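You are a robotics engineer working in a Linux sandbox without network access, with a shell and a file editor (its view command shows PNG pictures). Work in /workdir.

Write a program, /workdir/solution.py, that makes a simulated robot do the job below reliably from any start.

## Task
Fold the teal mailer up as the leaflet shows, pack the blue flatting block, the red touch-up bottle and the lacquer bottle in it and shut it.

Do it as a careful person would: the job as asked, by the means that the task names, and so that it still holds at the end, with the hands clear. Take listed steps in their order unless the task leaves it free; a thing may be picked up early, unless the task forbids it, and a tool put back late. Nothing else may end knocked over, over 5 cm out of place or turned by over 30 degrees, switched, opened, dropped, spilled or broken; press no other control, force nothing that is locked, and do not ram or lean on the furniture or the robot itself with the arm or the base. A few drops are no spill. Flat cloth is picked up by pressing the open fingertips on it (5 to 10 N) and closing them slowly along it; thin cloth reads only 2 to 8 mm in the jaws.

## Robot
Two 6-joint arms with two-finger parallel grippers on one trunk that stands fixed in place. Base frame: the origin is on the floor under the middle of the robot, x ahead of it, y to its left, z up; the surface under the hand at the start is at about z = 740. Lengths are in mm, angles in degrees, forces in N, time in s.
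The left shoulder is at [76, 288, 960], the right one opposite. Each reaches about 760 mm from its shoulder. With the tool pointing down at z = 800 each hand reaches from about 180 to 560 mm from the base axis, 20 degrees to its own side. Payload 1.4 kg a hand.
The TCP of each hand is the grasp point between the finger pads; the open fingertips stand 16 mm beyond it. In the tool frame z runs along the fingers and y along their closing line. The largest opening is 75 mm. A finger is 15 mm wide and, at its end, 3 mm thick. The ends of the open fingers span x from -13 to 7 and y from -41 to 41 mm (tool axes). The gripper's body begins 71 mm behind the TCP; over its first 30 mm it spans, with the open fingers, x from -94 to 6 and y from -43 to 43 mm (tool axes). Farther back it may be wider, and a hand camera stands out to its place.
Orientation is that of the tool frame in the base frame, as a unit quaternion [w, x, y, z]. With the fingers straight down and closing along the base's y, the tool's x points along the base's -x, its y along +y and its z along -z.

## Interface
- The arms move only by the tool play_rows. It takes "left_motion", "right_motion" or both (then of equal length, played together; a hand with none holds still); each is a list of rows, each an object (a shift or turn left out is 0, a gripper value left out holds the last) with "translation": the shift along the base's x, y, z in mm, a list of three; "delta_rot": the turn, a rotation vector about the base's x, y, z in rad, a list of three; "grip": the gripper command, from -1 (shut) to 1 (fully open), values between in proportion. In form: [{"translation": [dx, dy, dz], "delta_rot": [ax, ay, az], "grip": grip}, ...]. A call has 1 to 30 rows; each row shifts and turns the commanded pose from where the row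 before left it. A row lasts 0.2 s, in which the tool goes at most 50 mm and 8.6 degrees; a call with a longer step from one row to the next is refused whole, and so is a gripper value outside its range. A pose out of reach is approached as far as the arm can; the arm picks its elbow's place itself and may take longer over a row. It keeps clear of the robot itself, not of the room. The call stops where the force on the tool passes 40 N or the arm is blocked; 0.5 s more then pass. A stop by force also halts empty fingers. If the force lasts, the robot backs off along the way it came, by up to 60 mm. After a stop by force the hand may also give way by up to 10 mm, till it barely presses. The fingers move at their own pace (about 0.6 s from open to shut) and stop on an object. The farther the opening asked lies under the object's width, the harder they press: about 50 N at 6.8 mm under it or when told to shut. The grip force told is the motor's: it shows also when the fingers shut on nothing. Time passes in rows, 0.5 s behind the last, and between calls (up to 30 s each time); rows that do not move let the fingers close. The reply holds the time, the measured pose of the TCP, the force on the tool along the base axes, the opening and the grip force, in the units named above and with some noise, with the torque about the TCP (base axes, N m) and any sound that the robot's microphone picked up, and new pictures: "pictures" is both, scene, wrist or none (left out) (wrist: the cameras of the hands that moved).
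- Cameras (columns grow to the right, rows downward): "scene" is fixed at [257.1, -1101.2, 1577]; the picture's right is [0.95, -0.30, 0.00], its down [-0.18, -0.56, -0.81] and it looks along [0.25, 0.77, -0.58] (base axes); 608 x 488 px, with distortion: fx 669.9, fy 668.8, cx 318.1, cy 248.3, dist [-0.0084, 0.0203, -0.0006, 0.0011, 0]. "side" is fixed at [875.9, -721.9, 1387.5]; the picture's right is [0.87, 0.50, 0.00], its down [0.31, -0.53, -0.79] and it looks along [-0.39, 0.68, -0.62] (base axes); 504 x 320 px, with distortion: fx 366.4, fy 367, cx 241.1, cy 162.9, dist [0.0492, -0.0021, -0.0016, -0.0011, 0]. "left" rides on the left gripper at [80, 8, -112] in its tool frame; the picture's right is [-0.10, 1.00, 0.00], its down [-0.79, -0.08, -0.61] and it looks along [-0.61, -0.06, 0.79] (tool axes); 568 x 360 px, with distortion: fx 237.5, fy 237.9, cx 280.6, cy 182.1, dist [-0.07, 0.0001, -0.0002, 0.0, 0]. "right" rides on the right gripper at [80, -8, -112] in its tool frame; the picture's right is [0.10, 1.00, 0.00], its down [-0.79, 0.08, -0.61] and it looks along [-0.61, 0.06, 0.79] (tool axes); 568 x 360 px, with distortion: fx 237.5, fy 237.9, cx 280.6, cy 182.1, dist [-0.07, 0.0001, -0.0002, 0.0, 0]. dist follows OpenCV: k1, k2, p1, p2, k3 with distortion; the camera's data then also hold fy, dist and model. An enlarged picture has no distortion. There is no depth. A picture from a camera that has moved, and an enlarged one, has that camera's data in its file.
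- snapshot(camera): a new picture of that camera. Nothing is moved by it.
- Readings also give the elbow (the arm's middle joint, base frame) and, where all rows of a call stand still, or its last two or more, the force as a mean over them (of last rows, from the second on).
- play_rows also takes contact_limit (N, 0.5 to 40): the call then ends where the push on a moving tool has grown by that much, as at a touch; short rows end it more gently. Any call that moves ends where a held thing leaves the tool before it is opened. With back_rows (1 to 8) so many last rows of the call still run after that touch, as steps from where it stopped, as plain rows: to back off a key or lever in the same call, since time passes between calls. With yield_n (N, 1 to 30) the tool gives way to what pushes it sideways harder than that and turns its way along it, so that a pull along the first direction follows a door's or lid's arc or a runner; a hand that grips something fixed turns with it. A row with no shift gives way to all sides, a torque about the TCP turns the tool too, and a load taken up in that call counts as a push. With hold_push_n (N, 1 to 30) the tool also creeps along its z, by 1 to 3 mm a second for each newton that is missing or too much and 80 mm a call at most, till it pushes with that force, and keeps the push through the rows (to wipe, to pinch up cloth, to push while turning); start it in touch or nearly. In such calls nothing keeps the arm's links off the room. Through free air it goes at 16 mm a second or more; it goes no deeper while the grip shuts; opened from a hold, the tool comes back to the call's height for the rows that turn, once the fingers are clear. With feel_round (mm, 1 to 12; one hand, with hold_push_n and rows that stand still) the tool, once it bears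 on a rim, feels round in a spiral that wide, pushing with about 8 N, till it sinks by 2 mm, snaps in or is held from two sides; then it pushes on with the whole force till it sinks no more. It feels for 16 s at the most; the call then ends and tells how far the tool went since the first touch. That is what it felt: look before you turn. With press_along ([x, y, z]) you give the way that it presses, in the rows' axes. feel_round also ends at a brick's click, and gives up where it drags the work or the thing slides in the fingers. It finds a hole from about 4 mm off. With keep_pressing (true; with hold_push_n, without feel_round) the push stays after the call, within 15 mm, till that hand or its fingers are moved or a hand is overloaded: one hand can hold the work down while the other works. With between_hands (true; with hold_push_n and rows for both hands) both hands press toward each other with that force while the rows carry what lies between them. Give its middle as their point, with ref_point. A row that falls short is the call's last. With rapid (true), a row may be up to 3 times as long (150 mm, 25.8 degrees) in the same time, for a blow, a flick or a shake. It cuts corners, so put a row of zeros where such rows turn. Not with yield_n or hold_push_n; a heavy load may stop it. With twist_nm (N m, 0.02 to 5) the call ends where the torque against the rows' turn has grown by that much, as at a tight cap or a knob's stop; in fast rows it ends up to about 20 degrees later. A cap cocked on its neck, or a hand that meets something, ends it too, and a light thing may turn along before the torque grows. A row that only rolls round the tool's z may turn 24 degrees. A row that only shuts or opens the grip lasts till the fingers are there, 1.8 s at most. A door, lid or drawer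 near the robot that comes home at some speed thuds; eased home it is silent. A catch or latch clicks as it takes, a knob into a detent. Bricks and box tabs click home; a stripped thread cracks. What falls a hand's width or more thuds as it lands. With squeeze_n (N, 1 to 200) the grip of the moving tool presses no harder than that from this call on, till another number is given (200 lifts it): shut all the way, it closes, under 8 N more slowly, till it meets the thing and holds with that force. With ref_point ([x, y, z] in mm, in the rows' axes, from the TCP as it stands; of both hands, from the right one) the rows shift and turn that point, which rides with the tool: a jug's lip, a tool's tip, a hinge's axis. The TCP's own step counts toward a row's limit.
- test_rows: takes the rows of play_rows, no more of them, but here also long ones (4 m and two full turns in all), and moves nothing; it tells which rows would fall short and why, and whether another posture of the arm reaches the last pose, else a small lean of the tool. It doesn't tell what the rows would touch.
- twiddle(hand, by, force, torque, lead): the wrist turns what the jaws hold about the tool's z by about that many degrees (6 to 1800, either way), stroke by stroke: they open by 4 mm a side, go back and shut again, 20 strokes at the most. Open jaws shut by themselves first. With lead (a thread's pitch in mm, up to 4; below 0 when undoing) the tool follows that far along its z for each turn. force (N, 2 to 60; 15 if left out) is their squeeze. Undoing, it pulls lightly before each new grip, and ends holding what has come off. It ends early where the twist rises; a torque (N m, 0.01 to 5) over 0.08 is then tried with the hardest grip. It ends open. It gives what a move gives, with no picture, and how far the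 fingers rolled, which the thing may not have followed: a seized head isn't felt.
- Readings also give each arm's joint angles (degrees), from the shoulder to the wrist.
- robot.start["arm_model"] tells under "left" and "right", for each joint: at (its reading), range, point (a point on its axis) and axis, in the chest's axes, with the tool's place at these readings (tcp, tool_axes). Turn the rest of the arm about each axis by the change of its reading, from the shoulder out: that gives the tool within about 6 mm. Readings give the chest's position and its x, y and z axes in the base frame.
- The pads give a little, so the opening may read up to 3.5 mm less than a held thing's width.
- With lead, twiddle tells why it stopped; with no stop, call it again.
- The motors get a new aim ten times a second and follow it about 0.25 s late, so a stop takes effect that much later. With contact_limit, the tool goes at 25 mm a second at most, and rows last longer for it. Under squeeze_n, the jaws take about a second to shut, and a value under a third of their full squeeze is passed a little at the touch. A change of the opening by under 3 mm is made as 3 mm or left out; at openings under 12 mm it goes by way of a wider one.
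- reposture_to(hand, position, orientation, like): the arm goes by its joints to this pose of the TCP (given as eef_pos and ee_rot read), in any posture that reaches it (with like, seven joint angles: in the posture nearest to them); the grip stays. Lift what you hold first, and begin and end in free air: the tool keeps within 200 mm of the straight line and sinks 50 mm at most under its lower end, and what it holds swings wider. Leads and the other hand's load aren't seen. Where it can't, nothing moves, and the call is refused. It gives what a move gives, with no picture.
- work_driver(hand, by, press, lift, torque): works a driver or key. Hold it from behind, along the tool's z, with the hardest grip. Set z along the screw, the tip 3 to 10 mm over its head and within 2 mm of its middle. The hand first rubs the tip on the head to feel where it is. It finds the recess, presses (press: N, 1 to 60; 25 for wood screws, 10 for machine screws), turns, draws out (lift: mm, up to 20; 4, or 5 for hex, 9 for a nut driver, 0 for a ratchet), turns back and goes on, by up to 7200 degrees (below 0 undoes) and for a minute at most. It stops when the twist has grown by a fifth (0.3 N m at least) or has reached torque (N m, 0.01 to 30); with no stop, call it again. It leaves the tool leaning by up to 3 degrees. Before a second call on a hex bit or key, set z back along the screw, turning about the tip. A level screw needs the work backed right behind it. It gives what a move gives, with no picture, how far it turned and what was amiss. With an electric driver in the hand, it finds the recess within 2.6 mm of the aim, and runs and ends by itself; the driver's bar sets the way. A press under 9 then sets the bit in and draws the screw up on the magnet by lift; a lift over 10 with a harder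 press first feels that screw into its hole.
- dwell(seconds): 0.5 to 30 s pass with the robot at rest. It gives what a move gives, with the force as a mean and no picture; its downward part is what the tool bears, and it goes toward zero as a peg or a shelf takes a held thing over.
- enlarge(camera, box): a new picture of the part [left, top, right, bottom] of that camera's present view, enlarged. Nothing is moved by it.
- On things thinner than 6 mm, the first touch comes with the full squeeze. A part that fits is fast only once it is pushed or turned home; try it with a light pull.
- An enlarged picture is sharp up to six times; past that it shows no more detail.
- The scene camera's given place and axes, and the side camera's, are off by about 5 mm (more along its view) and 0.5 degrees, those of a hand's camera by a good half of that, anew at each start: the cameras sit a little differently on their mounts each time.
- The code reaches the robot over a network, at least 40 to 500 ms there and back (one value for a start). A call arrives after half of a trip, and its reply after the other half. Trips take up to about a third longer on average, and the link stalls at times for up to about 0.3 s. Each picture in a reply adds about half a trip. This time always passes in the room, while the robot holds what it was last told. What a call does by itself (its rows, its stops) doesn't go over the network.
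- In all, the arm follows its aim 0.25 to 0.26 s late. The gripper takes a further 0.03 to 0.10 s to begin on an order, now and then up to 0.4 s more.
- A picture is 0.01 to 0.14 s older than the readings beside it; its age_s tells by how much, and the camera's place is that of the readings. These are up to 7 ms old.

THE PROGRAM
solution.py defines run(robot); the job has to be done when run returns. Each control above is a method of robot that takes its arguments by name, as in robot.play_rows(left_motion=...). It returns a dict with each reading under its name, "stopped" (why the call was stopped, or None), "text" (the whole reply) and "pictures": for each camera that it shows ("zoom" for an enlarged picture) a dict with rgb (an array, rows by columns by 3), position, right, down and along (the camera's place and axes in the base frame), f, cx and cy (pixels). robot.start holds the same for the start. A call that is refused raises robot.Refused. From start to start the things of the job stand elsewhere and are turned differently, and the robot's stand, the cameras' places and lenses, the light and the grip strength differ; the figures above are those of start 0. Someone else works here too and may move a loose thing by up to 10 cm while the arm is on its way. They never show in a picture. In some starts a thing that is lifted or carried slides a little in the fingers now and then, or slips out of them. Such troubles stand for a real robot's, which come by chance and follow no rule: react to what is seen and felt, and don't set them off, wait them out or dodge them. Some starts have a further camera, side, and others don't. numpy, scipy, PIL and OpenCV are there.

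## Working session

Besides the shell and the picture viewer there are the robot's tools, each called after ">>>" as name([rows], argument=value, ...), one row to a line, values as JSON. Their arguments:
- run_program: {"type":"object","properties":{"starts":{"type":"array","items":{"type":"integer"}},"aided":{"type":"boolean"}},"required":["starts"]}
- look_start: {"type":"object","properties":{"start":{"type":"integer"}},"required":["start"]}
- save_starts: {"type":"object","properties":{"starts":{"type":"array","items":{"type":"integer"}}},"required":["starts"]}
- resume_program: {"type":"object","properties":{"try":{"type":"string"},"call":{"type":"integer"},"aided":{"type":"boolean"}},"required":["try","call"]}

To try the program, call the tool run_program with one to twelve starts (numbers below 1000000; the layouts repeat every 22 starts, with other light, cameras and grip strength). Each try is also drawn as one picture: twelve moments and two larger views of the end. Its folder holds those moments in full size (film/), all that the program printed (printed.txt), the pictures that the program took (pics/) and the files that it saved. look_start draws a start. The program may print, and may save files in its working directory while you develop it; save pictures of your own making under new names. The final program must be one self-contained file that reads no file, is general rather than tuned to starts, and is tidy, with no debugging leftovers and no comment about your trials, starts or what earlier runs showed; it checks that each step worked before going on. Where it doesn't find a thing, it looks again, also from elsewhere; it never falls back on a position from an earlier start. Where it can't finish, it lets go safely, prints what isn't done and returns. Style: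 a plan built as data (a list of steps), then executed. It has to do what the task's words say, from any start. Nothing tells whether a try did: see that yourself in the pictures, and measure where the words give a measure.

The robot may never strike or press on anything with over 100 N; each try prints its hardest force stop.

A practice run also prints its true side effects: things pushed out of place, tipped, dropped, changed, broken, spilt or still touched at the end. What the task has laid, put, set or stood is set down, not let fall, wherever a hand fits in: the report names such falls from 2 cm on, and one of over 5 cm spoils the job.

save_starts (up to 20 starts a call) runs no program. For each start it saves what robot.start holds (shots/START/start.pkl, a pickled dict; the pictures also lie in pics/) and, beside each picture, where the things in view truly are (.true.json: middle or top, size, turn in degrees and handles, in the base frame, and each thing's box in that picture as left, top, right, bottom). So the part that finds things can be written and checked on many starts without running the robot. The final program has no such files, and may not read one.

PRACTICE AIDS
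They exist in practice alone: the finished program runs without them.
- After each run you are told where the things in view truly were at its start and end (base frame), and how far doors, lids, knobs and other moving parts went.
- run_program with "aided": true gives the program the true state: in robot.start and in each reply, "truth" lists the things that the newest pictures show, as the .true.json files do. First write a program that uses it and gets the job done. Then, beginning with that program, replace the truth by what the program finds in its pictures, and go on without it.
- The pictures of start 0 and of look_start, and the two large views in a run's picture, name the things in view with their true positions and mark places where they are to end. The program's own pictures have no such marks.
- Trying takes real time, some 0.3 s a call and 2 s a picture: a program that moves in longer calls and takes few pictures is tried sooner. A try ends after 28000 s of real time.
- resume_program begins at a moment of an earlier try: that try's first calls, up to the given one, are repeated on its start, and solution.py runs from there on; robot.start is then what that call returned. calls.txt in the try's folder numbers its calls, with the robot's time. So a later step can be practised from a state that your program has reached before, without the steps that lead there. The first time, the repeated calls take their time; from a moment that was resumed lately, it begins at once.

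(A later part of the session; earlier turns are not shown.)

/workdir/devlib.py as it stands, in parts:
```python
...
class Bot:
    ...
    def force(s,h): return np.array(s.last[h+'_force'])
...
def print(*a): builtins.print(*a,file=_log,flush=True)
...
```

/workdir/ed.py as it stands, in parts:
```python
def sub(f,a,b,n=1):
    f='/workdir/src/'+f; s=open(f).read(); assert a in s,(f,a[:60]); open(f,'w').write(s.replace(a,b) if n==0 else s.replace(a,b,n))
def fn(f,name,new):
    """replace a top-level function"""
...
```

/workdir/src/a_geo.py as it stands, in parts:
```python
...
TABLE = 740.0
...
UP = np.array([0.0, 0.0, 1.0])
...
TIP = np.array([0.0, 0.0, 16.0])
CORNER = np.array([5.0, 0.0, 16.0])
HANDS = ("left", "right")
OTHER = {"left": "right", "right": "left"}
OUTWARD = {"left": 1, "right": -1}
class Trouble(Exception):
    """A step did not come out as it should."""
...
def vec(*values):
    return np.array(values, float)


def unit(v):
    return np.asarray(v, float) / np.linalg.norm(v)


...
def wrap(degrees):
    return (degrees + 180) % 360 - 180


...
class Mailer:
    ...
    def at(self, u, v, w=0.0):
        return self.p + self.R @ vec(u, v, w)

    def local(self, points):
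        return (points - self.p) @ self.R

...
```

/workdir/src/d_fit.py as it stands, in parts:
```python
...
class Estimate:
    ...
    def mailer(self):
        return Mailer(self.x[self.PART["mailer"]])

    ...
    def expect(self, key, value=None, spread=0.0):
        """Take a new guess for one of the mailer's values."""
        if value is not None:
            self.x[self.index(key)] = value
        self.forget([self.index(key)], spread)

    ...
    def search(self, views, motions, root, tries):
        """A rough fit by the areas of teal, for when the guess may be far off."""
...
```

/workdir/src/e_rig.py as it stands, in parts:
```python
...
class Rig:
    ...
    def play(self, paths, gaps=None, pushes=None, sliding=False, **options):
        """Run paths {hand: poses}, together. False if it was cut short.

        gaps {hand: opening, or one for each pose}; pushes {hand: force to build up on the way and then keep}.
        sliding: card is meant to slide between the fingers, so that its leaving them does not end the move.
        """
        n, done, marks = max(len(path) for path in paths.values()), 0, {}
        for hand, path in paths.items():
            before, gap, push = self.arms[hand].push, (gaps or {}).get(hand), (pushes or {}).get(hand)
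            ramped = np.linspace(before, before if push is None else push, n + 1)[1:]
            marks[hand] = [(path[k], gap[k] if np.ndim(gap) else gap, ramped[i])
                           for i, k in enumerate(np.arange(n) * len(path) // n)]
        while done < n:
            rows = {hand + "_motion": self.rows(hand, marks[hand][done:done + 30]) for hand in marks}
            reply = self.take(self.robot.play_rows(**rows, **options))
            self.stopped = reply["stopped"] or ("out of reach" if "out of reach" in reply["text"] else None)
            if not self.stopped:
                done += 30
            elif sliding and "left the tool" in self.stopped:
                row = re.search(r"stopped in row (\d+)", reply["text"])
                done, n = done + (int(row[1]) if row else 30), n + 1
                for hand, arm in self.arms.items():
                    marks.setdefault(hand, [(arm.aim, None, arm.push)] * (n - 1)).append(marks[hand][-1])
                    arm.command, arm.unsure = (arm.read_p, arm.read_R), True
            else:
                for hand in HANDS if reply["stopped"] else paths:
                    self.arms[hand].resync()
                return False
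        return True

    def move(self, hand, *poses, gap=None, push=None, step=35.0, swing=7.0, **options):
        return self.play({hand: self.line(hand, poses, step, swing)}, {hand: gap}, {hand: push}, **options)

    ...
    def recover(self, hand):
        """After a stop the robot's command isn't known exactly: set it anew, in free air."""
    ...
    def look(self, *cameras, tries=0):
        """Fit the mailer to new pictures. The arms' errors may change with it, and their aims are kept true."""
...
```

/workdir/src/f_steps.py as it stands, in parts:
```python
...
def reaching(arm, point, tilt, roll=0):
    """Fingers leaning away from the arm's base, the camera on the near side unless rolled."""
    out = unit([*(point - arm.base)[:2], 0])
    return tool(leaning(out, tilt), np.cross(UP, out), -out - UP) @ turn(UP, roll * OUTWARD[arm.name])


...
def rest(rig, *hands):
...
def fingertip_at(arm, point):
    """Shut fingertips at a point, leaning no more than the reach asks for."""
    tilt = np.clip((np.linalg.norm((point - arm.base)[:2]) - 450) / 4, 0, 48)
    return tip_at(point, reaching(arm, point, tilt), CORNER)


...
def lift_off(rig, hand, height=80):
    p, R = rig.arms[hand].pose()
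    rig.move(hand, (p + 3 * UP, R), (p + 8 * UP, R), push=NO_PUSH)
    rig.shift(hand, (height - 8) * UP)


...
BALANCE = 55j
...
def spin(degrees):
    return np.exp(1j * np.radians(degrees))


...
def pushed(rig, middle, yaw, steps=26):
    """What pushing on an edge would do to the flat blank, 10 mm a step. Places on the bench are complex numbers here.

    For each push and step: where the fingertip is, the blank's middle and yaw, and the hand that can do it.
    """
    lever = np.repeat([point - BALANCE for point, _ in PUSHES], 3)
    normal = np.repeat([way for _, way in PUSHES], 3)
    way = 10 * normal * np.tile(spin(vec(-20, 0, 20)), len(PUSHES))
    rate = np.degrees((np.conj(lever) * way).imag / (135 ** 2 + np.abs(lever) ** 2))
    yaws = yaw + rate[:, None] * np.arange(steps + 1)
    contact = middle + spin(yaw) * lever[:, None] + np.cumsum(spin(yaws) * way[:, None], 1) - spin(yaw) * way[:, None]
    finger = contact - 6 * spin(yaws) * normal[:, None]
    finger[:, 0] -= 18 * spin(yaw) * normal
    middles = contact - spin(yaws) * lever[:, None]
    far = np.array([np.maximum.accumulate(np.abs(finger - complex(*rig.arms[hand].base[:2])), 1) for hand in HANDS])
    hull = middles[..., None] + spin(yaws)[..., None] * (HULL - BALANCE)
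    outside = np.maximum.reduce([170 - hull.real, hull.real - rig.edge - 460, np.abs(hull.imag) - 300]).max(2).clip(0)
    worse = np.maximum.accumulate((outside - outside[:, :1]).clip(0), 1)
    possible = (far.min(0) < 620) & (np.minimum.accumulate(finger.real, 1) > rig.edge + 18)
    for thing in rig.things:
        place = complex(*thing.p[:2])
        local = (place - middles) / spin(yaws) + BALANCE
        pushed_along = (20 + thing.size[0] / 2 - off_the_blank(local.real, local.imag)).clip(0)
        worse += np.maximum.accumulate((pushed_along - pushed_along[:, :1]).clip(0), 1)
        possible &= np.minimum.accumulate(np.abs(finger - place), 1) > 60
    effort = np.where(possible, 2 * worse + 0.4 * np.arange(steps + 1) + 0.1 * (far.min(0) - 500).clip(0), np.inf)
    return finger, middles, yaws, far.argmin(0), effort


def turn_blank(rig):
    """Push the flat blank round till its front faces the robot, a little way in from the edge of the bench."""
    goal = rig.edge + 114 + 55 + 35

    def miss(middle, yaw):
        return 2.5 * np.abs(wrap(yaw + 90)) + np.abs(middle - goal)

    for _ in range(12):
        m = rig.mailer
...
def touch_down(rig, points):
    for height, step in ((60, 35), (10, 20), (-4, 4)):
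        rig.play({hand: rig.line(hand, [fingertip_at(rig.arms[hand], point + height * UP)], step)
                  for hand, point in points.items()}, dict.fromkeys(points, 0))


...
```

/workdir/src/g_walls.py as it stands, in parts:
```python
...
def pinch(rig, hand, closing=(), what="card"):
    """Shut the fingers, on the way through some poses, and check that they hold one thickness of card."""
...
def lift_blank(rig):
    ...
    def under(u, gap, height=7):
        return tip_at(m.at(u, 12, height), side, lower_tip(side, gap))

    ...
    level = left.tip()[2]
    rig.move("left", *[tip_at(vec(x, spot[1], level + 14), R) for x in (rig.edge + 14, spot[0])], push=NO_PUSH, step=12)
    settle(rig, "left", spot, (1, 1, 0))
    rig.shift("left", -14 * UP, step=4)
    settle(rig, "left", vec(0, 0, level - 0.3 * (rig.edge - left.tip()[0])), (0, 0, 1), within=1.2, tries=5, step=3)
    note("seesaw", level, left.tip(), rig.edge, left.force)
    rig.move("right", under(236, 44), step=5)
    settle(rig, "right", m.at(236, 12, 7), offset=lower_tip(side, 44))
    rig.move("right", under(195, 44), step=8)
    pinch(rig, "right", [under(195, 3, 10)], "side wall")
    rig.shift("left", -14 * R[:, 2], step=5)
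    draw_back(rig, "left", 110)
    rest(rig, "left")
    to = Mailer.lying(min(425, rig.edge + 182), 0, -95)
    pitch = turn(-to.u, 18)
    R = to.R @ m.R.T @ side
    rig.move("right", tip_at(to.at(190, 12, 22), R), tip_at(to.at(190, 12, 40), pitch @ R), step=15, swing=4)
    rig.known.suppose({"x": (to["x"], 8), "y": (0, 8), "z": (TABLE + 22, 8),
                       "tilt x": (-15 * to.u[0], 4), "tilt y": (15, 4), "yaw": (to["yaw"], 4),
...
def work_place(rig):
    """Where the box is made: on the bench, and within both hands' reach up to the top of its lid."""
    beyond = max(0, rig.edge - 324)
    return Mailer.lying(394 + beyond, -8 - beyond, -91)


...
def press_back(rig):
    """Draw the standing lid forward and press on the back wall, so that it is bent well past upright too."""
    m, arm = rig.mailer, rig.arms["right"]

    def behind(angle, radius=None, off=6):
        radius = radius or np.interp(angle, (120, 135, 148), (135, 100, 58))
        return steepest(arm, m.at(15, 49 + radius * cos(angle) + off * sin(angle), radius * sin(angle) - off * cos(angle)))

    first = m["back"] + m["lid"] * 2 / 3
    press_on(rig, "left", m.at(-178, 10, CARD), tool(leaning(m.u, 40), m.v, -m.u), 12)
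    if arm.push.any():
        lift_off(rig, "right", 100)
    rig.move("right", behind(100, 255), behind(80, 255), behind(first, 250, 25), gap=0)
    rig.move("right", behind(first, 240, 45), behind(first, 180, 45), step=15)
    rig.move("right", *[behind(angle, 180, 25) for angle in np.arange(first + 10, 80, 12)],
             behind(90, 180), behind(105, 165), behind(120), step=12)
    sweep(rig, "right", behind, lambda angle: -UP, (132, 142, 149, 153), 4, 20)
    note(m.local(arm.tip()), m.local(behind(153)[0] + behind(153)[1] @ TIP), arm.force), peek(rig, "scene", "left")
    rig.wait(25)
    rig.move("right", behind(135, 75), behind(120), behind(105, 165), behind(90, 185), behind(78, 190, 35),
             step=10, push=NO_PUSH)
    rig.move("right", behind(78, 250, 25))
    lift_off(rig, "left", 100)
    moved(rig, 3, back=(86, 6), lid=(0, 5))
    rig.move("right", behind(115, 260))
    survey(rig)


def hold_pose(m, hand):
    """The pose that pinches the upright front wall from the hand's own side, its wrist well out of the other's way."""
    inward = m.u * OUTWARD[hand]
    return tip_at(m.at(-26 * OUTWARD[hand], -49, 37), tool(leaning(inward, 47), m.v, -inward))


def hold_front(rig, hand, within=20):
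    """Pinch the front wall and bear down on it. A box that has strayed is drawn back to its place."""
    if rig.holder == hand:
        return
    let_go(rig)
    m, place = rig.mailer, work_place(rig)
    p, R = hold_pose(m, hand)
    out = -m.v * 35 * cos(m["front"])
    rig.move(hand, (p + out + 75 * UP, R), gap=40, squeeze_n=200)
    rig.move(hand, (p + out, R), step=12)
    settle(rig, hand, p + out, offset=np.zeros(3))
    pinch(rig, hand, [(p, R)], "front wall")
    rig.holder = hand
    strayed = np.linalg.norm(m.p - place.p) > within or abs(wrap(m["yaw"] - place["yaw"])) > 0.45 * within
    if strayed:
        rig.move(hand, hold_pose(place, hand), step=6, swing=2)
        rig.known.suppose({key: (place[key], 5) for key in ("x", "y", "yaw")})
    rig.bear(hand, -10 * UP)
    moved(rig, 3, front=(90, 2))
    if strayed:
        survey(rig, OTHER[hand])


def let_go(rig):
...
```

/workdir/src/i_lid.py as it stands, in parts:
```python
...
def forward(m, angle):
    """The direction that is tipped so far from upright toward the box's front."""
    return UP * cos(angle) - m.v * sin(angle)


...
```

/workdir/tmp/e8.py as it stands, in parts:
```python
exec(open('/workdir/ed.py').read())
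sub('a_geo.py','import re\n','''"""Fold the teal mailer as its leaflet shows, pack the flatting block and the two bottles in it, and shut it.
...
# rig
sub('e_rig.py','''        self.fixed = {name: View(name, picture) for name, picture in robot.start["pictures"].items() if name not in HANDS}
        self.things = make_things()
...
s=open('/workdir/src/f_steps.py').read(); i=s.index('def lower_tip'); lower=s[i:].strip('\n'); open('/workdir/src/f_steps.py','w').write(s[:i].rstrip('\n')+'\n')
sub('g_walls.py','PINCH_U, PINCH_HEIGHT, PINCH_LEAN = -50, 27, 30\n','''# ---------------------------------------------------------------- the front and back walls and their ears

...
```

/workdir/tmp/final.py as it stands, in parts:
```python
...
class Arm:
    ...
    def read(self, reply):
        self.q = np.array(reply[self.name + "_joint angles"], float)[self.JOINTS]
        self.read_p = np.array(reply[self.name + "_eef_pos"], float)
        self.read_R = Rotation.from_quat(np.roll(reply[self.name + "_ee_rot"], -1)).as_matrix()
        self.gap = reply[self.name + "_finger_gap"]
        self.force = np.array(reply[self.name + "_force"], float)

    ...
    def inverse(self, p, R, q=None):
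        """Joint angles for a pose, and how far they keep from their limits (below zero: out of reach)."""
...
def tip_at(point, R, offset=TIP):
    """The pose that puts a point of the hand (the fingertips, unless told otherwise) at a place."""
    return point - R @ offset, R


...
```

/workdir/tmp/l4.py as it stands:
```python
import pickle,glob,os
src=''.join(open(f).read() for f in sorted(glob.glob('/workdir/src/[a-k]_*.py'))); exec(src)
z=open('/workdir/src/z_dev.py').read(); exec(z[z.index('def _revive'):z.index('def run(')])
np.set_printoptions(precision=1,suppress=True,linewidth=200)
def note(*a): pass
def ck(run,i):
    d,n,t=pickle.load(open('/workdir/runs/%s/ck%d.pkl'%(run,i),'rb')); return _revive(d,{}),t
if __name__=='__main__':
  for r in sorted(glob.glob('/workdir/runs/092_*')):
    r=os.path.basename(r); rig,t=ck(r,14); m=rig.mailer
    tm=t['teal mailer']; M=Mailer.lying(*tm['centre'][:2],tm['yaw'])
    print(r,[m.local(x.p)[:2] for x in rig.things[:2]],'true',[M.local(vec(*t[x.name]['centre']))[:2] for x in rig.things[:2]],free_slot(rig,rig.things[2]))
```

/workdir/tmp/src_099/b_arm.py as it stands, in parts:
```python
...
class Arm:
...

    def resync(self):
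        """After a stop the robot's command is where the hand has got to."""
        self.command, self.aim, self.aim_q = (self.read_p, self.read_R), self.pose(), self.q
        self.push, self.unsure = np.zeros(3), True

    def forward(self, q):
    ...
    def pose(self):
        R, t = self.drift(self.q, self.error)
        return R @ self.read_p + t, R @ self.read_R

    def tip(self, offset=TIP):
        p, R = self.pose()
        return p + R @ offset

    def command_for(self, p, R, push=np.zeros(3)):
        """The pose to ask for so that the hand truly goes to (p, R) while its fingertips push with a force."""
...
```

```bash
cd /workdir; cat > tmp/lock.py <<'E'
exec(open('/workdir/tmp/l4.py').read().split("if __name__")[0])
rig,truth=ck('100_start65',1)
arm=rig.arms['right']
for r in (250,350,420,475,505,540,580):
    row=[]
    for tilt in (-20,-10,0,6,13,20,30,40,48):
        pt=arm.base+r*unit(vec(.9,.42,0)); p,R=tip_at(pt,reaching(arm,pt,tilt),CORNER)
        q,mg=arm.inverse(p,R)
        if mg<0: row.append('   -- '); continue
        p0,R0,points,axes=arm.forward(q); J=np.cross(axes,p0+R0@TIP-points).T
        C=J@np.diag(1/arm.STIFFNESS/1000)@J.T; o=unit(vec(.9,.42,0))
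        row.append('%6.2f'%((o@C@UP)/(UP@C@UP)))
    print(r,*row)
E
python tmp/lock.py; grep -n "CORNER\b" src/*.py | head; grep -A3 -m3 stroke runs/100_start67/log.txt | cut -c1-150
```

```text
250  -0.85  -0.70   0.15   1.04   1.92   2.24   2.04   1.66    -- 
350  -0.49  -0.27   0.31   0.78   1.25   1.52   1.55   1.37   1.18
420    --   -0.14   0.31   0.64   0.98   1.20   1.28   1.19   1.06
475    --     --    0.26   0.53   0.81   1.00   1.10   1.06   0.96
505    --     --     --    0.47   0.73   0.91   1.02   0.99   0.91
540    --     --     --     --    0.63   0.81   0.93   0.92   0.86
580    --     --     --     --     --     --    0.83   0.84   0.80
src/a_geo.py:18:CORNER = np.array([5.0, 0.0, 16.0])
src/f_steps.py:149:    return tip_at(point, reaching(arm, point, tilt), CORNER)
src/h_sides.py:25:    return tip_at(point, R, CORNER + vec(0, np.sign(R[:, 1] @ inward) * gap / 2, 0))
src/h_sides.py:66:    note(m.local(arm.tip(CORNER)), arm.gap, arm.force @ m.R), peek(rig, "scene")
src/h_sides.py:72:    note(m.local(arm.tip(CORNER)), arm.gap), peek(rig, "scene")
src/h_sides.py:78:        note("sq", squeeze, m.local(arm.tip(CORNER)), arm.gap, rig.robot.last[hand + "_grip_force"], arm.force)
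src/h_sides.py:81:            note("   ", push, m.local(arm.tip(CORNER)), arm.gap, arm.force)
src/i_lid.py:76:    return tip_at(tips.mean(0) + 10 * m.u, tool(np.cross(m.u, closing) * cos(54) - m.u * sin(54), closing, m.u), CORNER)
src/i_lid.py:84:    return tip_at(m.at(u, v, w), tool(leaning(m.u - round_by * m.v, 50), UP + 0.1 * m.v, -m.v), CORNER)
src/i_lid.py:92:    settle(rig, "left", m.at(-10, 62, 28), offset=CORNER)
stroke right [ 93.4 232. 0. ] [ 549.9 -238. 740. ] [ 659.5 -172.1 740. ] [ 493.6 6.7 -119.1]
look 104 [0.68 0.74 0.81] [477.2 1.2 740. 0. 0. 218.8]  | true [477.0, 5.0, 741.0] y-141.0 t0
stroke right [ 93.4 232. 0. ] [ 549.9 -238.1 740. ] [ 659.5 -172.3 740. ] [ 493.7 6.6 -119.2]
# 111 right hand out of reach, approached as far as the arm can: row 5 (row 5: joint 4 at its end (1 is at the shoulder); short by 21.0 mm and 0.0 deg
look 114 [0.68 0.66 0.67] [477.1 1.2 740. 0. 0. 218.8]  | true [477.0, 5.0, 741.0] y-141.0 t0
stroke right [ 93.4 232. 0. ] [ 549.8 -238.1 740. ] [ 659.4 -172.3 740. ] [ 493.5 6.6 -119.1]
look 124 [0.60 0.93 0.74] [483.4 4.7 740. 0. 0. 225.9]  | true [483.0, 9.0, 742.0] y-133.0 t0
stroke right [ 93.4 232. 0. ] [ 585.2 -223.7 740. ] [ 664.4 -166.1 740. ] [ 495.1 9.5 -118. ]
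look 134 [0.59 0.93 0.74] [485.2 5.9 740. 0. 0. 228.1]  | true [485.0, 10.0, 741.0] y-131.0 t0
```

```bash
cd /workdir; cat > tmp/e1.py <<'E'
exec(open('/workdir/ed.py').read())
sub('f_steps.py','''    effort = np.where(possible, 2 * worse + 0.4 * np.arange(steps + 1) + 0.1 * (far.min(0) - 500).clip(0), np.inf)
    return finger, middles, yaws, far.argmin(0), effort
''','''    reach = far.min(0)
    # at long reach, a fingertip pushed straight away from the shoulder digs into the bench
    digging = np.cumsum((np.diff(reach, prepend=reach[:, :1]) / np.abs(np.diff(finger, prepend=0)) - 0.75).clip(0)
                        * (reach > 460), 1)
    effort = 2 * worse + 70 * digging + 0.4 * np.arange(steps + 1) + 0.1 * (reach - 500).clip(0)
    return finger, middles, yaws, far.argmin(0), np.where(possible, effort, np.inf)
''')
fn('f_steps.py','turn_blank','''def best_stroke(rig, middle, yaw, goal, in_vain):
    """The push that, with the best one after it, brings the blank nearest its goal. None begins where one was in vain."""
    def miss(middles, yaws):
        return 2.5 * np.abs(wrap(yaws + 90)) + np.abs(middles - goal)

    finger, middles, yaws, hands, effort = pushed(rig, middle, yaw)
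    for place in in_vain:
        effort[np.abs(finger[:, 0] - place) < 25] += 150
    now = miss(middles, yaws) + effort
    choices = []
    for push in np.argsort(now[:, 2:].min(1))[:30]:
        for n in {2 + now[push, 2:].argmin(), 8, 16}:
            after = pushed(rig, middles[push, n], yaws[push, n])
            then = (miss(*after[1:3]) + after[4]).min() + effort[push, n]
            choices.append((then + 0.4 * now[push, n], push, n))
    _, push, n = min(choices)
    return HANDS[hands[push, n]], finger[push, :n + 1], middles[push, n], yaws[push, n]


def turn_blank(rig):
    """Push the flat blank round till its front faces the robot, a little way in from the edge of the bench."""
    goal, in_vain = rig.edge + 114 + 55 + 35, []
    for _ in range(16):
        m = rig.mailer
        middle = complex(*m.at(0, BALANCE.imag)[:2])
        if abs(wrap(m["yaw"] + 90)) < 14 and -25 < (middle - goal).real < 70 and abs(middle.imag) < 50:
            return
        hand, finger, to, yaw = best_stroke(rig, middle, m["yaw"], goal, in_vain)
        path, origin, n = [vec(z.real, z.imag, TABLE) for z in finger], to - spin(yaw) * BALANCE, len(finger)
        note("stroke", hand, m.local(path[0]), path[0], path[-1], vec(origin.real, origin.imag, wrap(yaw)))
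        rest(rig, OTHER[hand])
        touch_down(rig, {hand: path[0]})
        rig.move(hand, *[fingertip_at(rig.arms[hand], point - 4 * UP) for point in path[1:]], step=15)
        lift_off(rig, hand, 150)
        rig.recover(hand)
        for key, value, spread in (("x", origin.real, 7 + n), ("y", origin.imag, 7 + n), ("yaw", yaw, 3 + n / 2)):
            rig.known.expect(key, value, spread)
        rig.look("left", "right", "scene", tries=60)
        if np.linalg.norm(rig.mailer.local(path[0]) - m.local(path[0])) < 2 * n:
            in_vain.append(finger[0])
    raise Trouble("the blank would not turn to face the robot")
''')
E
python tmp/e1.py; ./mk.sh >/dev/null; cat > tmp/plansim.py <<'E'
exec(open('/workdir/tmp/l4.py').read().split("if __name__")[0])
import glob,re,sys
rig,_=ck('100_start65',1)
done=set()
for d in sorted(glob.glob('/workdir/runs/100_start*'))+sorted(glob.glob('/workdir/runs/093_start*'))+sorted(glob.glob('/workdir/runs/092_start*'))+sorted(glob.glob('/workdir/runs/087_start*')):
    s=int(d.split('start')[-1])
    if s%22 in done: continue
    L=open(d+'/log.txt').read()
    try:
        b=np.array(re.search(r'right \[[^\]]*\] \[([^\]]*)\]',L)[1].split(),float); rig.edge=float(re.search(r'\nedge (\S+)',L)[1])
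    except Exception: continue
    done.add(s%22)
    pre=L.split('-- turn_blank')[0]
    for t in rig.things:
        t.p=np.array(re.findall(r'spot %s .*T\[([^\]]*)\]'%t.colour,pre)[-1].split(','),float)
    goal=rig.edge+204; yaw=b[2]; middle=complex(b[0],b[1])+spin(yaw)*BALANCE; out=[]
    for k in range(16):
        if abs(wrap(yaw+90))<14 and -25<(middle-goal).real<70 and abs(middle.imag)<50: break
        hand,finger,to,y2=best_stroke(rig,middle,yaw,goal,[])
        base=complex(*rig.arms[hand].base[:2]); o=(abs(finger[-1]-base)-abs(finger[0]-base))/abs(finger[-1]-finger[0])
        out.append('%s%d:%.0f/%.1f'%(hand[0],len(finger),abs(finger[0]-base),o))
        middle+=.85*(to-middle); yaw+=.85*(y2-yaw)
    print(s%22,b.round(),'n',k,'was',L.split('== step 2')[0].count('stroke'),*out)
E
python tmp/plansim.py
```

```text
16 [437.  37. 292.] n 1 was 1 r13:547/-1.0
17 [558.  96. 107.] n 5 was 5 l27:508/-0.9 l27:303/0.2 l9:539/-0.9 l22:609/-0.7 l17:341/-0.2
18 [ 379. -157.  139.] n 4 was 4 r27:419/0.5 r27:223/0.9 l17:550/-0.8 l9:286/-0.0
19 [377. -42. 266.] n 0 was 0
20 [ 481. -249.  306.] n 2 was 2 r27:596/-0.7 r9:310/-0.0
21 [495. 114. 122.] n 8 was 36 l20:395/-0.5 r9:290/0.9 l12:293/0.1 r14:337/0.8 l17:593/-0.9 l17:611/-0.8 l15:356/-0.1 r8:268/1.0
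0 [ 490. -136.  346.] n 4 was 5 r27:558/-0.9 r11:512/-0.9 r14:288/0.3 l7:261/1.0
1 [477.   1. 219.] n 3 was 9 l9:505/-0.7 r16:514/0.6 r9:293/0.7
2 [504. -67. 216.] n 2 was 5 r22:506/0.5 l15:566/-1.0
3 [439.  13. 283.] n 0 was 0
4 [512. -58.  12.] n 3 was 4 r25:312/0.6 r15:554/-0.7 l23:483/0.6
5 [473.  39. 313.] n 2 was 5 l17:433/0.7 r9:416/-0.3
8 [429.  10. 160.] n 4 was 4 r26:237/0.8 l13:533/-0.8 l22:597/-0.9 l9:297/0.1
11 [452. -78.  92.] n 8 was 10 r21:237/0.5 r21:403/-0.6 l14:523/0.6 l17:269/1.0 r17:516/-0.7 l13:309/1.0 l9:410/0.7 r11:333/-0.2
13 [ 489. -187.   19.] n 4 was 3 r17:273/0.1 r27:594/-0.9 l9:352/1.0 r17:353/-0.2
6 [395. -64. 309.] n 2 was 2 r17:373/-0.3 l6:274/0.6
7 [ 404. -192.  270.] n 2 was 1 r17:391/-0.1 r8:528/-0.0
9 [ 473. -103.  287.] n 1 was 2 r17:536/-0.9
10 [428. -76.  28.] n 5 was 5 r9:243/0.4 l24:262/0.8 r17:544/-0.8 l17:441/0.7 r9:326/0.0
12 [467. -74.  50.] n 7 was 6 r19:341/-0.2 l14:558/0.3 l20:265/0.9 r27:605/-0.9 r9:259/0.5 r4:291/0.4 l7:239/1.0
14 [452.  65. 280.] n 1 was 1 l9:373/0.5
15 [499. -24. 167.] n 5 was 5 r10:502/0.3 r17:309/0.8 l17:589/-0.8 l17:617/-0.8 l9:354/-0.1
```

```bash
cd /workdir; grep -n -A4 "def mailer" src/d_fit.py; sed -n 18,125p src/h_sides.py; for s in 60 64 66; do grep -A9 -m1 "lock_side .right" runs/100_start$s/log.txt | cut -c1-170; done; sed -n 372,381p runs/100_start60/trace.txt | cut -c1-170
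```

```text
19:    def mailer(self):
20-        return Mailer(self.x[self.PART["mailer"]])
21-
22-    def index(self, key):
23-        return self.PART["mailer"].start + Mailer.KEYS.index(key)


def over_side(m, hand, across, height, lean, gap):
    """The pose that puts the inner fingertip so far in from the foot of a side wall, and so high."""
    inward = OUTWARD[hand] * m.u
    R = turn(np.cross(inward, UP), lean) @ tool(leaning(m.v, 30), m.u, -m.v)
    point = m.at(0, -12, height) + (across - 87.2) * inward
    return tip_at(point, R, CORNER + vec(0, np.sign(R[:, 1] @ inward) * gap / 2, 0))


def through(rig, hand, m, stages, push=None):
    """Take a hand through stages of (across, height, lean, gap) over its side wall."""
    steps = np.vstack([np.linspace(a, b, 5)[1:] for a, b in zip(stages, stages[1:])])
    rig.play({hand: [over_side(m, hand, *step) for step in steps]}, {hand: steps[:, 3]}, {hand: push}, sliding=True)


def raise_side(rig, hand):
    """Stand the outer wall up. If it lies flat, the holding hand tips the box so that a finger gets under its end."""
    m, holder, inward = rig.mailer, OTHER[hand], OUTWARD[hand] * rig.mailer.u

    def shut(across, height, lean=56):
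        return over_side(m, hand, across, height, lean, 0)

    if m[f"{hand} outer"] > 25:
        rig.move(hand, over_side(m, hand, -120, 150, 45, 52), over_side(m, hand, -95, 72, 56, 52), gap=52)
        through(rig, hand, m, [(-95, 72, 56, 52), (-55, 72, 56, 52), (-15, 76, 56, 52), (17, 92, 55, 54), ROLL[0]])
        return
    level = rig.arms[holder].aim
    roll, pivot = turn(np.cross(UP, inward), 7), m.p + 86 * inward
    rig.move(hand, shut(-165, 90, 45), shut(-155, 25), gap=0)
    rig.move(holder, (pivot + roll @ (level[0] - pivot), roll @ level[1]), push=NO_PUSH, step=4, swing=2)
    rig.move(hand, shut(-150, 9), step=6)
    settle(rig, hand, shut(-150, 9)[0], offset=np.zeros(3), within=3)
    rig.move(hand, shut(-112, 9), shut(-106, 32), step=8)
    rig.move(holder, level, push=-10 * UP, step=3, swing=2)
    rig.move(hand, *[shut(-108 * cos(angle) - 3, 108 * sin(angle)) for angle in range(30, 91, 15)], step=12)
    peek(rig, "scene")
    through(rig, hand, m, [(-3, 108, 56, 0), (-3, 108, 56, 28), (-2, 108, 56, 55), (18, 106, 55, 55), ROLL[0]])


# the fingers' way as they roll the inner wall over: across, height, lean and gap, as for over_side
ROLL = [(32, 96, 53, 55), (42, 81, 44, 58), (45, 63, 30, 54), (41, 47, 19, 45), (33, 36, 9, 35), (24, 27, 0, 27)]


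def lock_side(rig, hand):
    """Roll the inner wall down over the ears, squeeze it to the outer wall and draw it down till its tab clicks in."""
    m, arm, clicks = rig.mailer, rig.arms[hand], rig.clicks
    through(rig, hand, m, ROLL, -3 * UP)
    note(m.local(arm.tip(CORNER)), arm.gap, arm.force @ m.R), peek(rig, "scene")
    closing = [over_side(m, hand, across, 22, -5, across + 5) for across in (18, 14, 10, 10, 10)]
    rig.play({hand: closing}, {hand: 0}, {hand: NO_PUSH}, sliding=True, squeeze_n=12)
    for harder in (15, 20, 28, 40):
        if arm.gap > 14:
            rig.grip(hand, 0, squeeze_n=harder)
    note(m.local(arm.tip(CORNER)), arm.gap), peek(rig, "scene")
    for squeeze in (10, 16, 22, 10, 16, 26):
        rig.grip(hand, 17)
        rig.move(hand, over_side(m, hand, 11, 30, -2, 17), step=8, sliding=True)
        rig.grip(hand, 0, squeeze_n=squeeze)
        height = arm.tip()[2]
        note("sq", squeeze, m.local(arm.tip(CORNER)), arm.gap, rig.robot.last[hand + "_grip_force"], arm.force)
        for push in range(8, 33, 8):
            rig.move(hand, over_side(m, hand, 8, 20, -2, 10), step=3, push=-push * UP, sliding=True)
            note("   ", push, m.local(arm.tip(CORNER)), arm.gap, arm.force)
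            if rig.clicks > clicks or rig.stopped or arm.tip()[2] < height - 9:
                break
        peek(rig, "scene")
        rig.bear(hand, NO_PUSH, 3)
        if rig.clicks > clicks:
            break
    slid = (arm.tip() - m.at(-82.4 * OUTWARD[hand], 0)) @ m.u * m.u
    rig.known.suppose({"x": (m["x"] + slid[0], 3), "y": (m["y"] + slid[1], 3)})
    rig.grip(hand, 30, squeeze_n=200)
    rig.shift(hand, 65 * UP - 10 * m.v, step=15)
    walls = [f"{hand} {name}" for name in ("outer", "top", "inner")]
    if rig.clicks == clicks:
        moved(rig, 6, **dict.fromkeys(walls, (70, 20)))
        survey(rig, hand)
        check(rig, f"{hand} outer", 80, 100)
    square = walls + [f"{hand} front ear", f"{hand} back ear"] + ["front", "back"] * bool(rig.locked)
    moved(rig, 3, **{"back": (88, 2), **dict.fromkeys(square, (90, 0))})
    rig.locked.update(square)
    survey(rig, hand)


def stand_by(rig, hand):
    """Watch the box from the side, out of the other hand's way."""
    rig.move(hand, watching(rig.arms[hand], rig.mailer.at(-50 * OUTWARD[hand], 25, 70), 410, 15, 0))


def press_edge(rig, hand, top, R, push):
    """Set the shut fingertips exactly on top of a wall, and push."""
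    rig.move(hand, tip_at(top + 40 * UP, R), tip_at(top + 12 * UP, R), gap=0)
    settle(rig, hand, top + 10 * UP, within=1.5)
    rig.shift(hand, -10 * UP, step=4)
    rig.bear(hand, push, 12)


def seat_side(rig, hand):
    """Press on top of a side wall, so that its tab goes right home."""
    m, inward = rig.mailer, OUTWARD[hand] * rig.mailer.u
    stand_by(rig, OTHER[hand])
    press_edge(rig, hand, m.at(-80 * OUTWARD[hand], -3, 68), tool(leaning(m.v, 11), m.v, -inward), 3 * inward - 22 * UP)
    note(m.local(rig.arms[hand].tip())), peek(rig, OTHER[hand])
    rig.bear(hand, NO_PUSH)
    lift_off(rig, hand, 60)
    moved(rig, 3)
    survey(rig)
-- lock_side [right] 362
[ 73.5 -13. 27.7] 25.4 [-0.1 -0.2 1.3]
peek 364 [384.0, -7.0, 741.0] y-96.0 t0 back=84 front=90 LBE=89 LFE=96 RBE=91 RFE=90 RI=65 RO=89 RT=93
[ 81.3 -12.5 26. ] 9.6
peek 369 [384.0, -7.0, 741.0] y-96.0 t0 back=84 front=90 LBE=89 LFE=96 RBE=90 RFE=90 RI=111 RO=90 RT=69
sq 10 [ 82.3 -13.2 28.7] 9.0 14.3 [-0.2 1.1 0.5]
 8 [ 81.7 -14.8 27.2] 8.7 [-1. -1.1 13.7]
 16 [ 82.2 -16.3 26.4] 8.7 [-1.9 -1.9 19.2]
# 375 right hand out of reach, approached as far as the arm can: row 1 (row 1: the arm would meet the robot's body; short by 7.0 mm and 1.0 degrees)
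 24 [ 86.1 -19. 21.9] 8.7 [-2.4 -1.8 24.6]
-- lock_side [right] 359
[ 70.9 -12.3 28.5] 27.7 [ 0.7 -0.7 1.7]
peek 361 [405.0, -4.0, 741.0] y-96.0 t0 back=86 front=90 LBE=91 LFE=89 RBE=90 RFE=90 RI=59 RO=89 RT=98
[ 79.1 -10.2 27.1] 11.4
peek 367 [405.0, -4.0, 741.0] y-96.0 t0 back=86 front=90 LBE=91 LFE=89 RBE=90 RFE=90 RI=110 RO=90 RT=70
sq 10 [ 80.4 -12.5 28.7] 8.9 14.1 [0.4 1.1 0.2]
 8 [ 79.8 -14.7 25.8] 8.9 [-2.6 -0.1 11.3]
 16 [ 79.9 -17.7 23.7] 8.7 [-0.8 0.6 16.8]
 24 [ 81. -21.6 20.6] 8.7 [ 0.6 1.4 22.8]
# 374 right hand out of reach, approached as far as the arm can: row 1 (row 1: the arm would meet the robot's body; short by 36.0 mm and 7.0 degrees)
-- lock_side [right] 397
[ 71. -12.1 27.8] 26.5 [-0.5 0.5 2.8]
peek 399 [400.0, -12.0, 741.0] y-95.0 t0 back=84 front=90 LBE=91 LFE=90 RBE=91 RFE=89 RI=64 RO=89 RT=93
[ 80.1 -11.1 25.7] 9.1
peek 404 [400.0, -11.0, 741.0] y-95.0 t0 back=84 front=90 LBE=91 LFE=90 RBE=90 RFE=90 RI=111 RO=90 RT=68
sq 10 [ 80.3 -11.8 28.6] 8.8 22.7 [0.8 0.7 0.2]
 8 [ 79.8 -13.6 26.8] 8.8 [-0.5 1.4 11.3]
 16 [ 80.3 -15.3 25.3] 8.8 [-1. 0.6 18.4]
 24 [ 83.2 -20.1 20.9] 8.8 [ 0.2 0. 21.4]
# 411 right hand out of reach, approached as far as the arm can: row 1 (row 1: the arm would meet the robot's body; short by 33.0 mm and 6.0 degrees)
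372 lock_side l tip[-29 -48 35] aim[-26 -47 37] g2 F[-1 -1 9] | r tip[82 -9 31] aim[85 -8 33] g9 F[-1 0 0]
373 lock_side l tip[-29 -48 35] aim[-26 -47 37] g2 F[0 0 9] | r tip[ 82 -10 30] aim[84 -8 23] g9 F[ 1 -1 14]
374 lock_side l tip[-29 -48 35] aim[-26 -47 37] g2 F[0 1 7] | r tip[ 82 -12 29] aim[84 -8 23] g9 F[ 2 -2 19]
375 lock_side l tip[-29 -48 35] aim[-26 -47 37] g2 F[-1 0 8] | r tip[ 86 -15 24] aim[84 -8 23] g9 F[ 2 -2 25]
376 lock_side l tip[-29 -48 35] aim[-26 -47 37] g2 F[-1 0 8] | r tip[ 86 -15 24] aim[ 86 -15 24] g9 F[ 2 -2 25]
377 lock_side l tip[-29 -48 35] aim[-26 -47 37] g2 F[-1 -1 9] | r tip[ 86 -15 25] aim[ 86 -15 24] g9 F[ 2 -1 25]
378 lock_side l tip[-24 -46 39] aim[-26 -47 37] g2 F[ 1 -1 0] | r tip[ 82 -12 19] aim[ 86 -15 24] g17 F[-1 1 -1]
379 lock_side l tip[-24 -47 39] aim[-24 -46 39] g2 F[ 1 -1 0] | r tip[ 85 -16 29] aim[85 -8 33] g17 F[-1 1 -1]
380 lock_side l tip[-24 -48 39] aim[-24 -46 39] g2 F[ 0 -1 1] | r tip[ 86 -17 29] aim[85 -8 33] g9 F[-2 1 0]
381 lock_side l tip[-27 -47 37] aim[-24 -46 39] g2 F[ 1 0 -1] | r tip[ 83 -19 24] aim[84 -8 23] g9 F[1 1 9]
```

```bash
cd /workdir; tail -12 runs/100_start70/trace.txt | cut -c1-170; tail -5 runs/100_start70/log.txt | cut -c1-200; grep -A6 -m1 "lift_blank" runs/100_start71/log.txt | cut -c1-200; sed -n 212,222p runs/100_start71/trace.txt | cut -c1-170;  sed -n 179,187p runs/093_start49/trace.txt | cut -c1-170
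```

```text
327 shift l tip[ -26 -102 204] aim[ -26 -101 202] g60 F[0 0 1] | r tip[ 25 -62 105] aim[ 25 -62 85] g40 F[0 1 0]
328 shift l tip[ -26 -102 204] aim[ -26 -101 202] g60 F[-1 0 1] | r tip[ 25 -62 105] aim[ 25 -62 85] g40 F[0 0 0]
329 hold_front l tip[ -26 -102 204] aim[ -26 -101 202] g60 F[1 0 0] | r tip[ 26 -61 104] aim[ 26 -49 37] g0 F[1 0 0]
330 back_off l tip[ -26 -102 204] aim[ -26 -101 202] g60 F[ 0 -1 0] | r tip[ 26 -61 104] aim[ 26 -61 104] g0 F[ 0 -1 -1]
331 back_off l tip[ -26 -102 203] aim[ -26 -101 202] g75 F[-1 0 1] | r tip[ 26 -61 104] aim[ 26 -61 104] g0 F[1 0 0]
332 back_off l tip[-164 -269 201] aim[-164 -268 204] g75 F[ 1 -1 0] | r tip[ 26 -61 104] aim[ 26 -61 104] g0 F[0 0 0]
333 back_off l tip[-164 -268 201] aim[-164 -268 204] g75 F[0 0 1] | r tip[ 26 -61 103] aim[ 26 -61 104] g0 F[0 0 0]
334 back_off l tip[-164 -268 201] aim[-164 -268 204] g75 F[1 0 0] | r tip[ 26 -61 103] aim[ 26 -61 104] g30 F[0 0 0]
335 shift l tip[-164 -268 201] aim[-164 -268 204] g75 F[1 0 0] | r tip[ 77 -60 149] aim[ 77 -61 151] g30 F[0 0 0]
336 shift l tip[-164 -268 201] aim[-164 -268 204] g75 F[ 0 -1 0] | r tip[118 4 182] aim[119 7 181] g30 F[-2 -1 0]
337 back_off l tip[-164 -268 202] aim[-164 -268 204] g75 F[0 0 0] | r tip[185 288 201] aim[186 291 204] g30 F[ 1 -1 0]
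338 back_off l tip[-164 -268 202] aim[-164 -268 204] g75 F[1 1 0] | r tip[185 291 204] aim[186 291 204] g30 F[-1 0 1]
# 327 right hand out of reach, approached as far as the arm can: row 1 (row 1: the arm would meet the robot's body; short by 7.0 mm and 0.0 degrees)
# 328 right hand out of reach, approached as far as the arm can: row 1 (row 1: the arm would meet the robot's body; short by 7.0 mm and 0.0 degrees)
# 329 right hand out of reach, approached as far as the arm can: row 1 (row 1: the arm would meet the robot's body; short by 5.0 mm and 0.0 degrees)
pinch 0.00
FAILED 329 [hold_front pinch] Trouble('the right hand missed the front wall') 
-- lift_blank [] 203
seesaw 745.3 [325.9 54. 738.5] 345.0 [ 1.4 -0.8 4. ]
# 218 stopped in row 5 (right hand): the force on the tool passed its limit at 40 N (the readings are from after the stop); the commanded pose is now the measured one
pinch 2.1
look 227 [0.61 0.46] [412.3 21.9 760.3 -0.1 15. -89.4] back=9 lid=6 RT=9 RI=10 | true [417.0, 13.0, 760.0] y-91.0 t15 RI=10 RT=9
-- take_front [] 227
pinch 2.1
212 shift l tip[ -42 -103 5] aim[ -42 -102 -6] g0 F[1 0 4] | r tip[231 12 37] aim[230 12 34] g44 F[-1 -1 0]
213 shift l tip[ -42 -102 -2] aim[ -42 -102 -11] g0 F[1 1 4] | r tip[231 12 37] aim[230 12 34] g44 F[0 0 0]
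214 lift_blank l tip[ -42 -102 -2] aim[ -42 -102 -11] g0 F[0 0 3] | r tip[228 13 29] aim[226 12 26] g44 F[1 0 0]
215 shift l tip[ -42 -102 -2] aim[ -42 -102 -11] g0 F[ 1 -1 3] | r tip[227 13 29] aim[223 10 24] g44 F[2 1 3]
216 shift l tip[ -42 -102 -2] aim[ -42 -102 -11] g0 F[0 1 3] | r tip[227 13 29] aim[222 9 22] g44 F[2 1 3]
217 shift l tip[ -42 -102 -2] aim[ -42 -102 -11] g0 F[ 1 -1 4] | r tip[226 13 28] aim[221 8 20] g44 F[3 1 4]
218 lift_blank l tip[ -44 -105 1] aim[ -42 -102 -11] g0 F[0 0 2] | r tip[203 17 28] aim[185 12 26] g44 F[-1 -1 0]
219 lift_blank l tip[ -45 -105 3] aim[ -44 -105 1] g0 F[ 0 -1 5] | r tip[200 20 25] aim[194 12 11] g2 F[3 0 3]
220 shift l tip[ -45 -106 9] aim[ -44 -105 15] g0 F[ 0 1 -1] | r tip[198 20 25] aim[194 12 11] g2 F[1 1 2]
221 shift l tip[ -45 -104 119] aim[ -43 -104 125] g0 F[0 0 0] | r tip[197 19 25] aim[194 12 11] g2 F[2 0 3]
222 lift_blank l tip[-317 -139 200] aim[-318 -138 204] g0 F[ 0 -2 -1] | r tip[196 19 25] aim[194 12 11] g2 F[ 1 -1 2]
179 shift l tip[ -41 -102 0] aim[ -42 -104 -10] g0 F[0 0 4] | r tip[231 11 37] aim[230 12 34] g44 F[ 1 -1 0]
180 lift_blank l tip[ -41 -102 1] aim[ -42 -104 -10] g0 F[0 0 4] | r tip[229 12 31] aim[226 12 26] g44 F[1 1 2]
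181 shift l tip[ -41 -102 1] aim[ -42 -104 -10] g0 F[1 0 3] | r tip[227 13 30] aim[223 12 22] g44 F[3 1 2]
182 shift l tip[ -41 -102 0] aim[ -42 -104 -10] g0 F[ 0 -1 4] | r tip[226 14 30] aim[221 11 18] g44 F[3 0 4]
183 shift l tip[ -41 -102 0] aim[ -42 -104 -10] g0 F[ 1 -1 4] | r tip[226 14 30] aim[220 10 15] g44 F[4 0 5]
184 lift_blank l tip[ -42 -102 4] aim[ -42 -104 -10] g0 F[0 1 2] | r tip[198 17 31] aim[185 12 26] g44 F[-1 -2 0]
185 lift_blank l tip[ -42 -102 4] aim[ -42 -102 4] g0 F[ 0 -1 4] | r tip[193 17 30] aim[194 12 11] g2 F[2 1 4]
186 shift l tip[ -43 -103 9] aim[ -42 -102 18] g0 F[1 0 0] | r tip[193 17 30] aim[194 12 11] g2 F[1 0 4]
187 shift l tip[ -43 -101 121] aim[ -42 -102 128] g0 F[0 0 0] | r tip[193 16 30] aim[194 12 11] g2 F[1 1 3]
```

```bash
cd /workdir; cat > tmp/e2.py <<'E'
exec(open('/workdir/ed.py').read())
sub('b_arm.py','''    def resync(self):
        """After a stop the robot's command is where the hand has got to."""
        self.command, self.aim, self.aim_q = (self.read_p, self.read_R), self.pose(), self.q
        self.push, self.unsure = np.zeros(3), True
''','''    def resync(self, stopped=True):
        """After a stop the robot's command is where the hand has got to. One that only fell short goes on pushing."""
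        self.command, self.aim, self.aim_q = (self.read_p, self.read_R), self.pose(), self.q
        self.push, self.unsure = np.zeros(3), True
        if not stopped and np.linalg.norm(self.force) > 8:
            self.command, self.push = self.command_for(*self.aim, -self.force), -self.force
''')
sub('e_rig.py','''                    self.arms[hand].resync()
''','''                    self.arms[hand].resync(reply["stopped"])
''')
sub('g_walls.py','''    rig.move("right", under(195, 44), step=8)
    pinch(rig, "right", [under(195, 3, 10)], "side wall")
''','''    off_the_bench = np.clip(2 * rig.arms["right"].force[2] - 2, 0, 5)
    rig.move("right", under(234, 44, 7 + off_the_bench), under(195, 44, 7 + off_the_bench), step=8)
    pinch(rig, "right", [under(195, 3, 10 + off_the_bench)], "side wall")
''')
sub('g_walls.py','''    if arm.push.any():
        lift_off(rig, "right", 100)
    rig.move("right", behind(100, 255), behind(80, 255), behind(first, 250, 25), gap=0)
''','''    if arm.tip()[2] < TABLE + 60:
        lift_off(rig, "right", 100)
    rig.move("right", behind(100, 255), gap=0)
    rig.recover("right")
    rig.move("right", behind(80, 255), behind(first, 250, 25))
''')
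sub('g_walls.py','''    let_go(rig)
    m, place = rig.mailer, work_place(rig)
    p, R = hold_pose(m, hand)
''','''    place = work_place(rig)
    if wrap(rig.mailer["yaw"] - place["yaw"]) * OUTWARD[hand] > 18 and not rig.holder:
        hold_front(rig, OTHER[hand])    # this hand's side of the box is turned toward the robot's stand
    let_go(rig)
    m = rig.mailer
    p, R = hold_pose(m, hand)
''')
E
python tmp/e2.py; ./mk.sh 5 100 4; for s in 60 61 62 63 64 66 67 68 69 70; do n=$(grep -m1 "^-- take_front" runs/100_start$s/log.txt | awk '{print $4}'); awk -v n=$n '$1>n-18 && $1<n && $2=="lift_blank" && /g44/{p=$0; if (q) {a=q; b=p}} {q=$0} END{print a; print b}' runs/100_start$s/trace.txt | sed 's/ l tip.*|//' | tr '\n' ' '; echo; done
```

```text
runs/100_start60/log.txt:== step 4 fold the left front ear in call 263
runs/100_start61/log.txt:== step 4 fold the left front ear in call 286
runs/100_start62/log.txt:== step 4 fold the left front ear in call 270
runs/100_start63/log.txt:== step 4 fold the left front ear in call 246
runs/100_start64/log.txt:== step 4 fold the left front ear in call 263
runs/100_start66/log.txt:== step 4 fold the left front ear in call 302
runs/100_start67/log.txt:== step 4 fold the left front ear in call 330
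runs/100_start68/log.txt:== step 4 fold the left front ear in call 285
runs/100_start69/log.txt:== step 4 fold the left front ear in call 235
runs/100_start70/log.txt:== step 4 fold the left front ear in call 285
runs/100_start71/log.txt:== step 4 fold the left front ear in call 313
170 shift r tip[225 11 25] aim[224 12 29] g44 F[ 0 1 -1] 171 lift_blank r tip[188 11 23] aim[185 12 26] g44 F[-1 1 -1] 
196 shift r tip[225 11 26] aim[224 10 25] g44 F[0 0 1] 197 lift_blank r tip[186 11 24] aim[185 12 26] g44 F[1 0 0] 
181 lift_blank r tip[226 12 27] aim[226 12 26] g44 F[-1 -1 1] 182 lift_blank r tip[186 11 25] aim[185 12 26] g44 F[ 0 1 -1] 
152 lift_blank r tip[226 11 26] aim[226 12 26] g44 F[1 1 0] 153 lift_blank r tip[185 9 24] aim[185 12 26] g44 F[ 1 0 -1] 
171 shift r tip[225 12 25] aim[224 10 25] g44 F[0 1 0] 172 lift_blank r tip[186 12 24] aim[185 12 26] g44 F[ 1 1 -2] 
211 shift r tip[225 11 25] aim[223 10 25] g44 F[1 0 0] 212 lift_blank r tip[187 13 24] aim[185 12 26] g44 F[2 2 0] 
240 shift r tip[227 13 26] aim[224 11 24] g44 F[1 0 0] 241 lift_blank r tip[187 11 25] aim[185 12 26] g44 F[ 2 2 -1] 
192 shift r tip[225 12 26] aim[225 10 25] g44 F[ 1 2 -1] 193 lift_blank r tip[184 12 25] aim[185 12 26] g44 F[-1 1 0] 
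140 lift_blank r tip[227 12 26] aim[226 12 26] g44 F[-2 -1 2] 141 lift_blank r tip[185 11 23] aim[185 12 26] g44 F[ 0 0 -1] 
193 shift r tip[225 11 26] aim[224 11 26] g44 F[1 0 1] 194 lift_blank r tip[185 10 24] aim[185 12 26] g44 F[0 0 0] 
```

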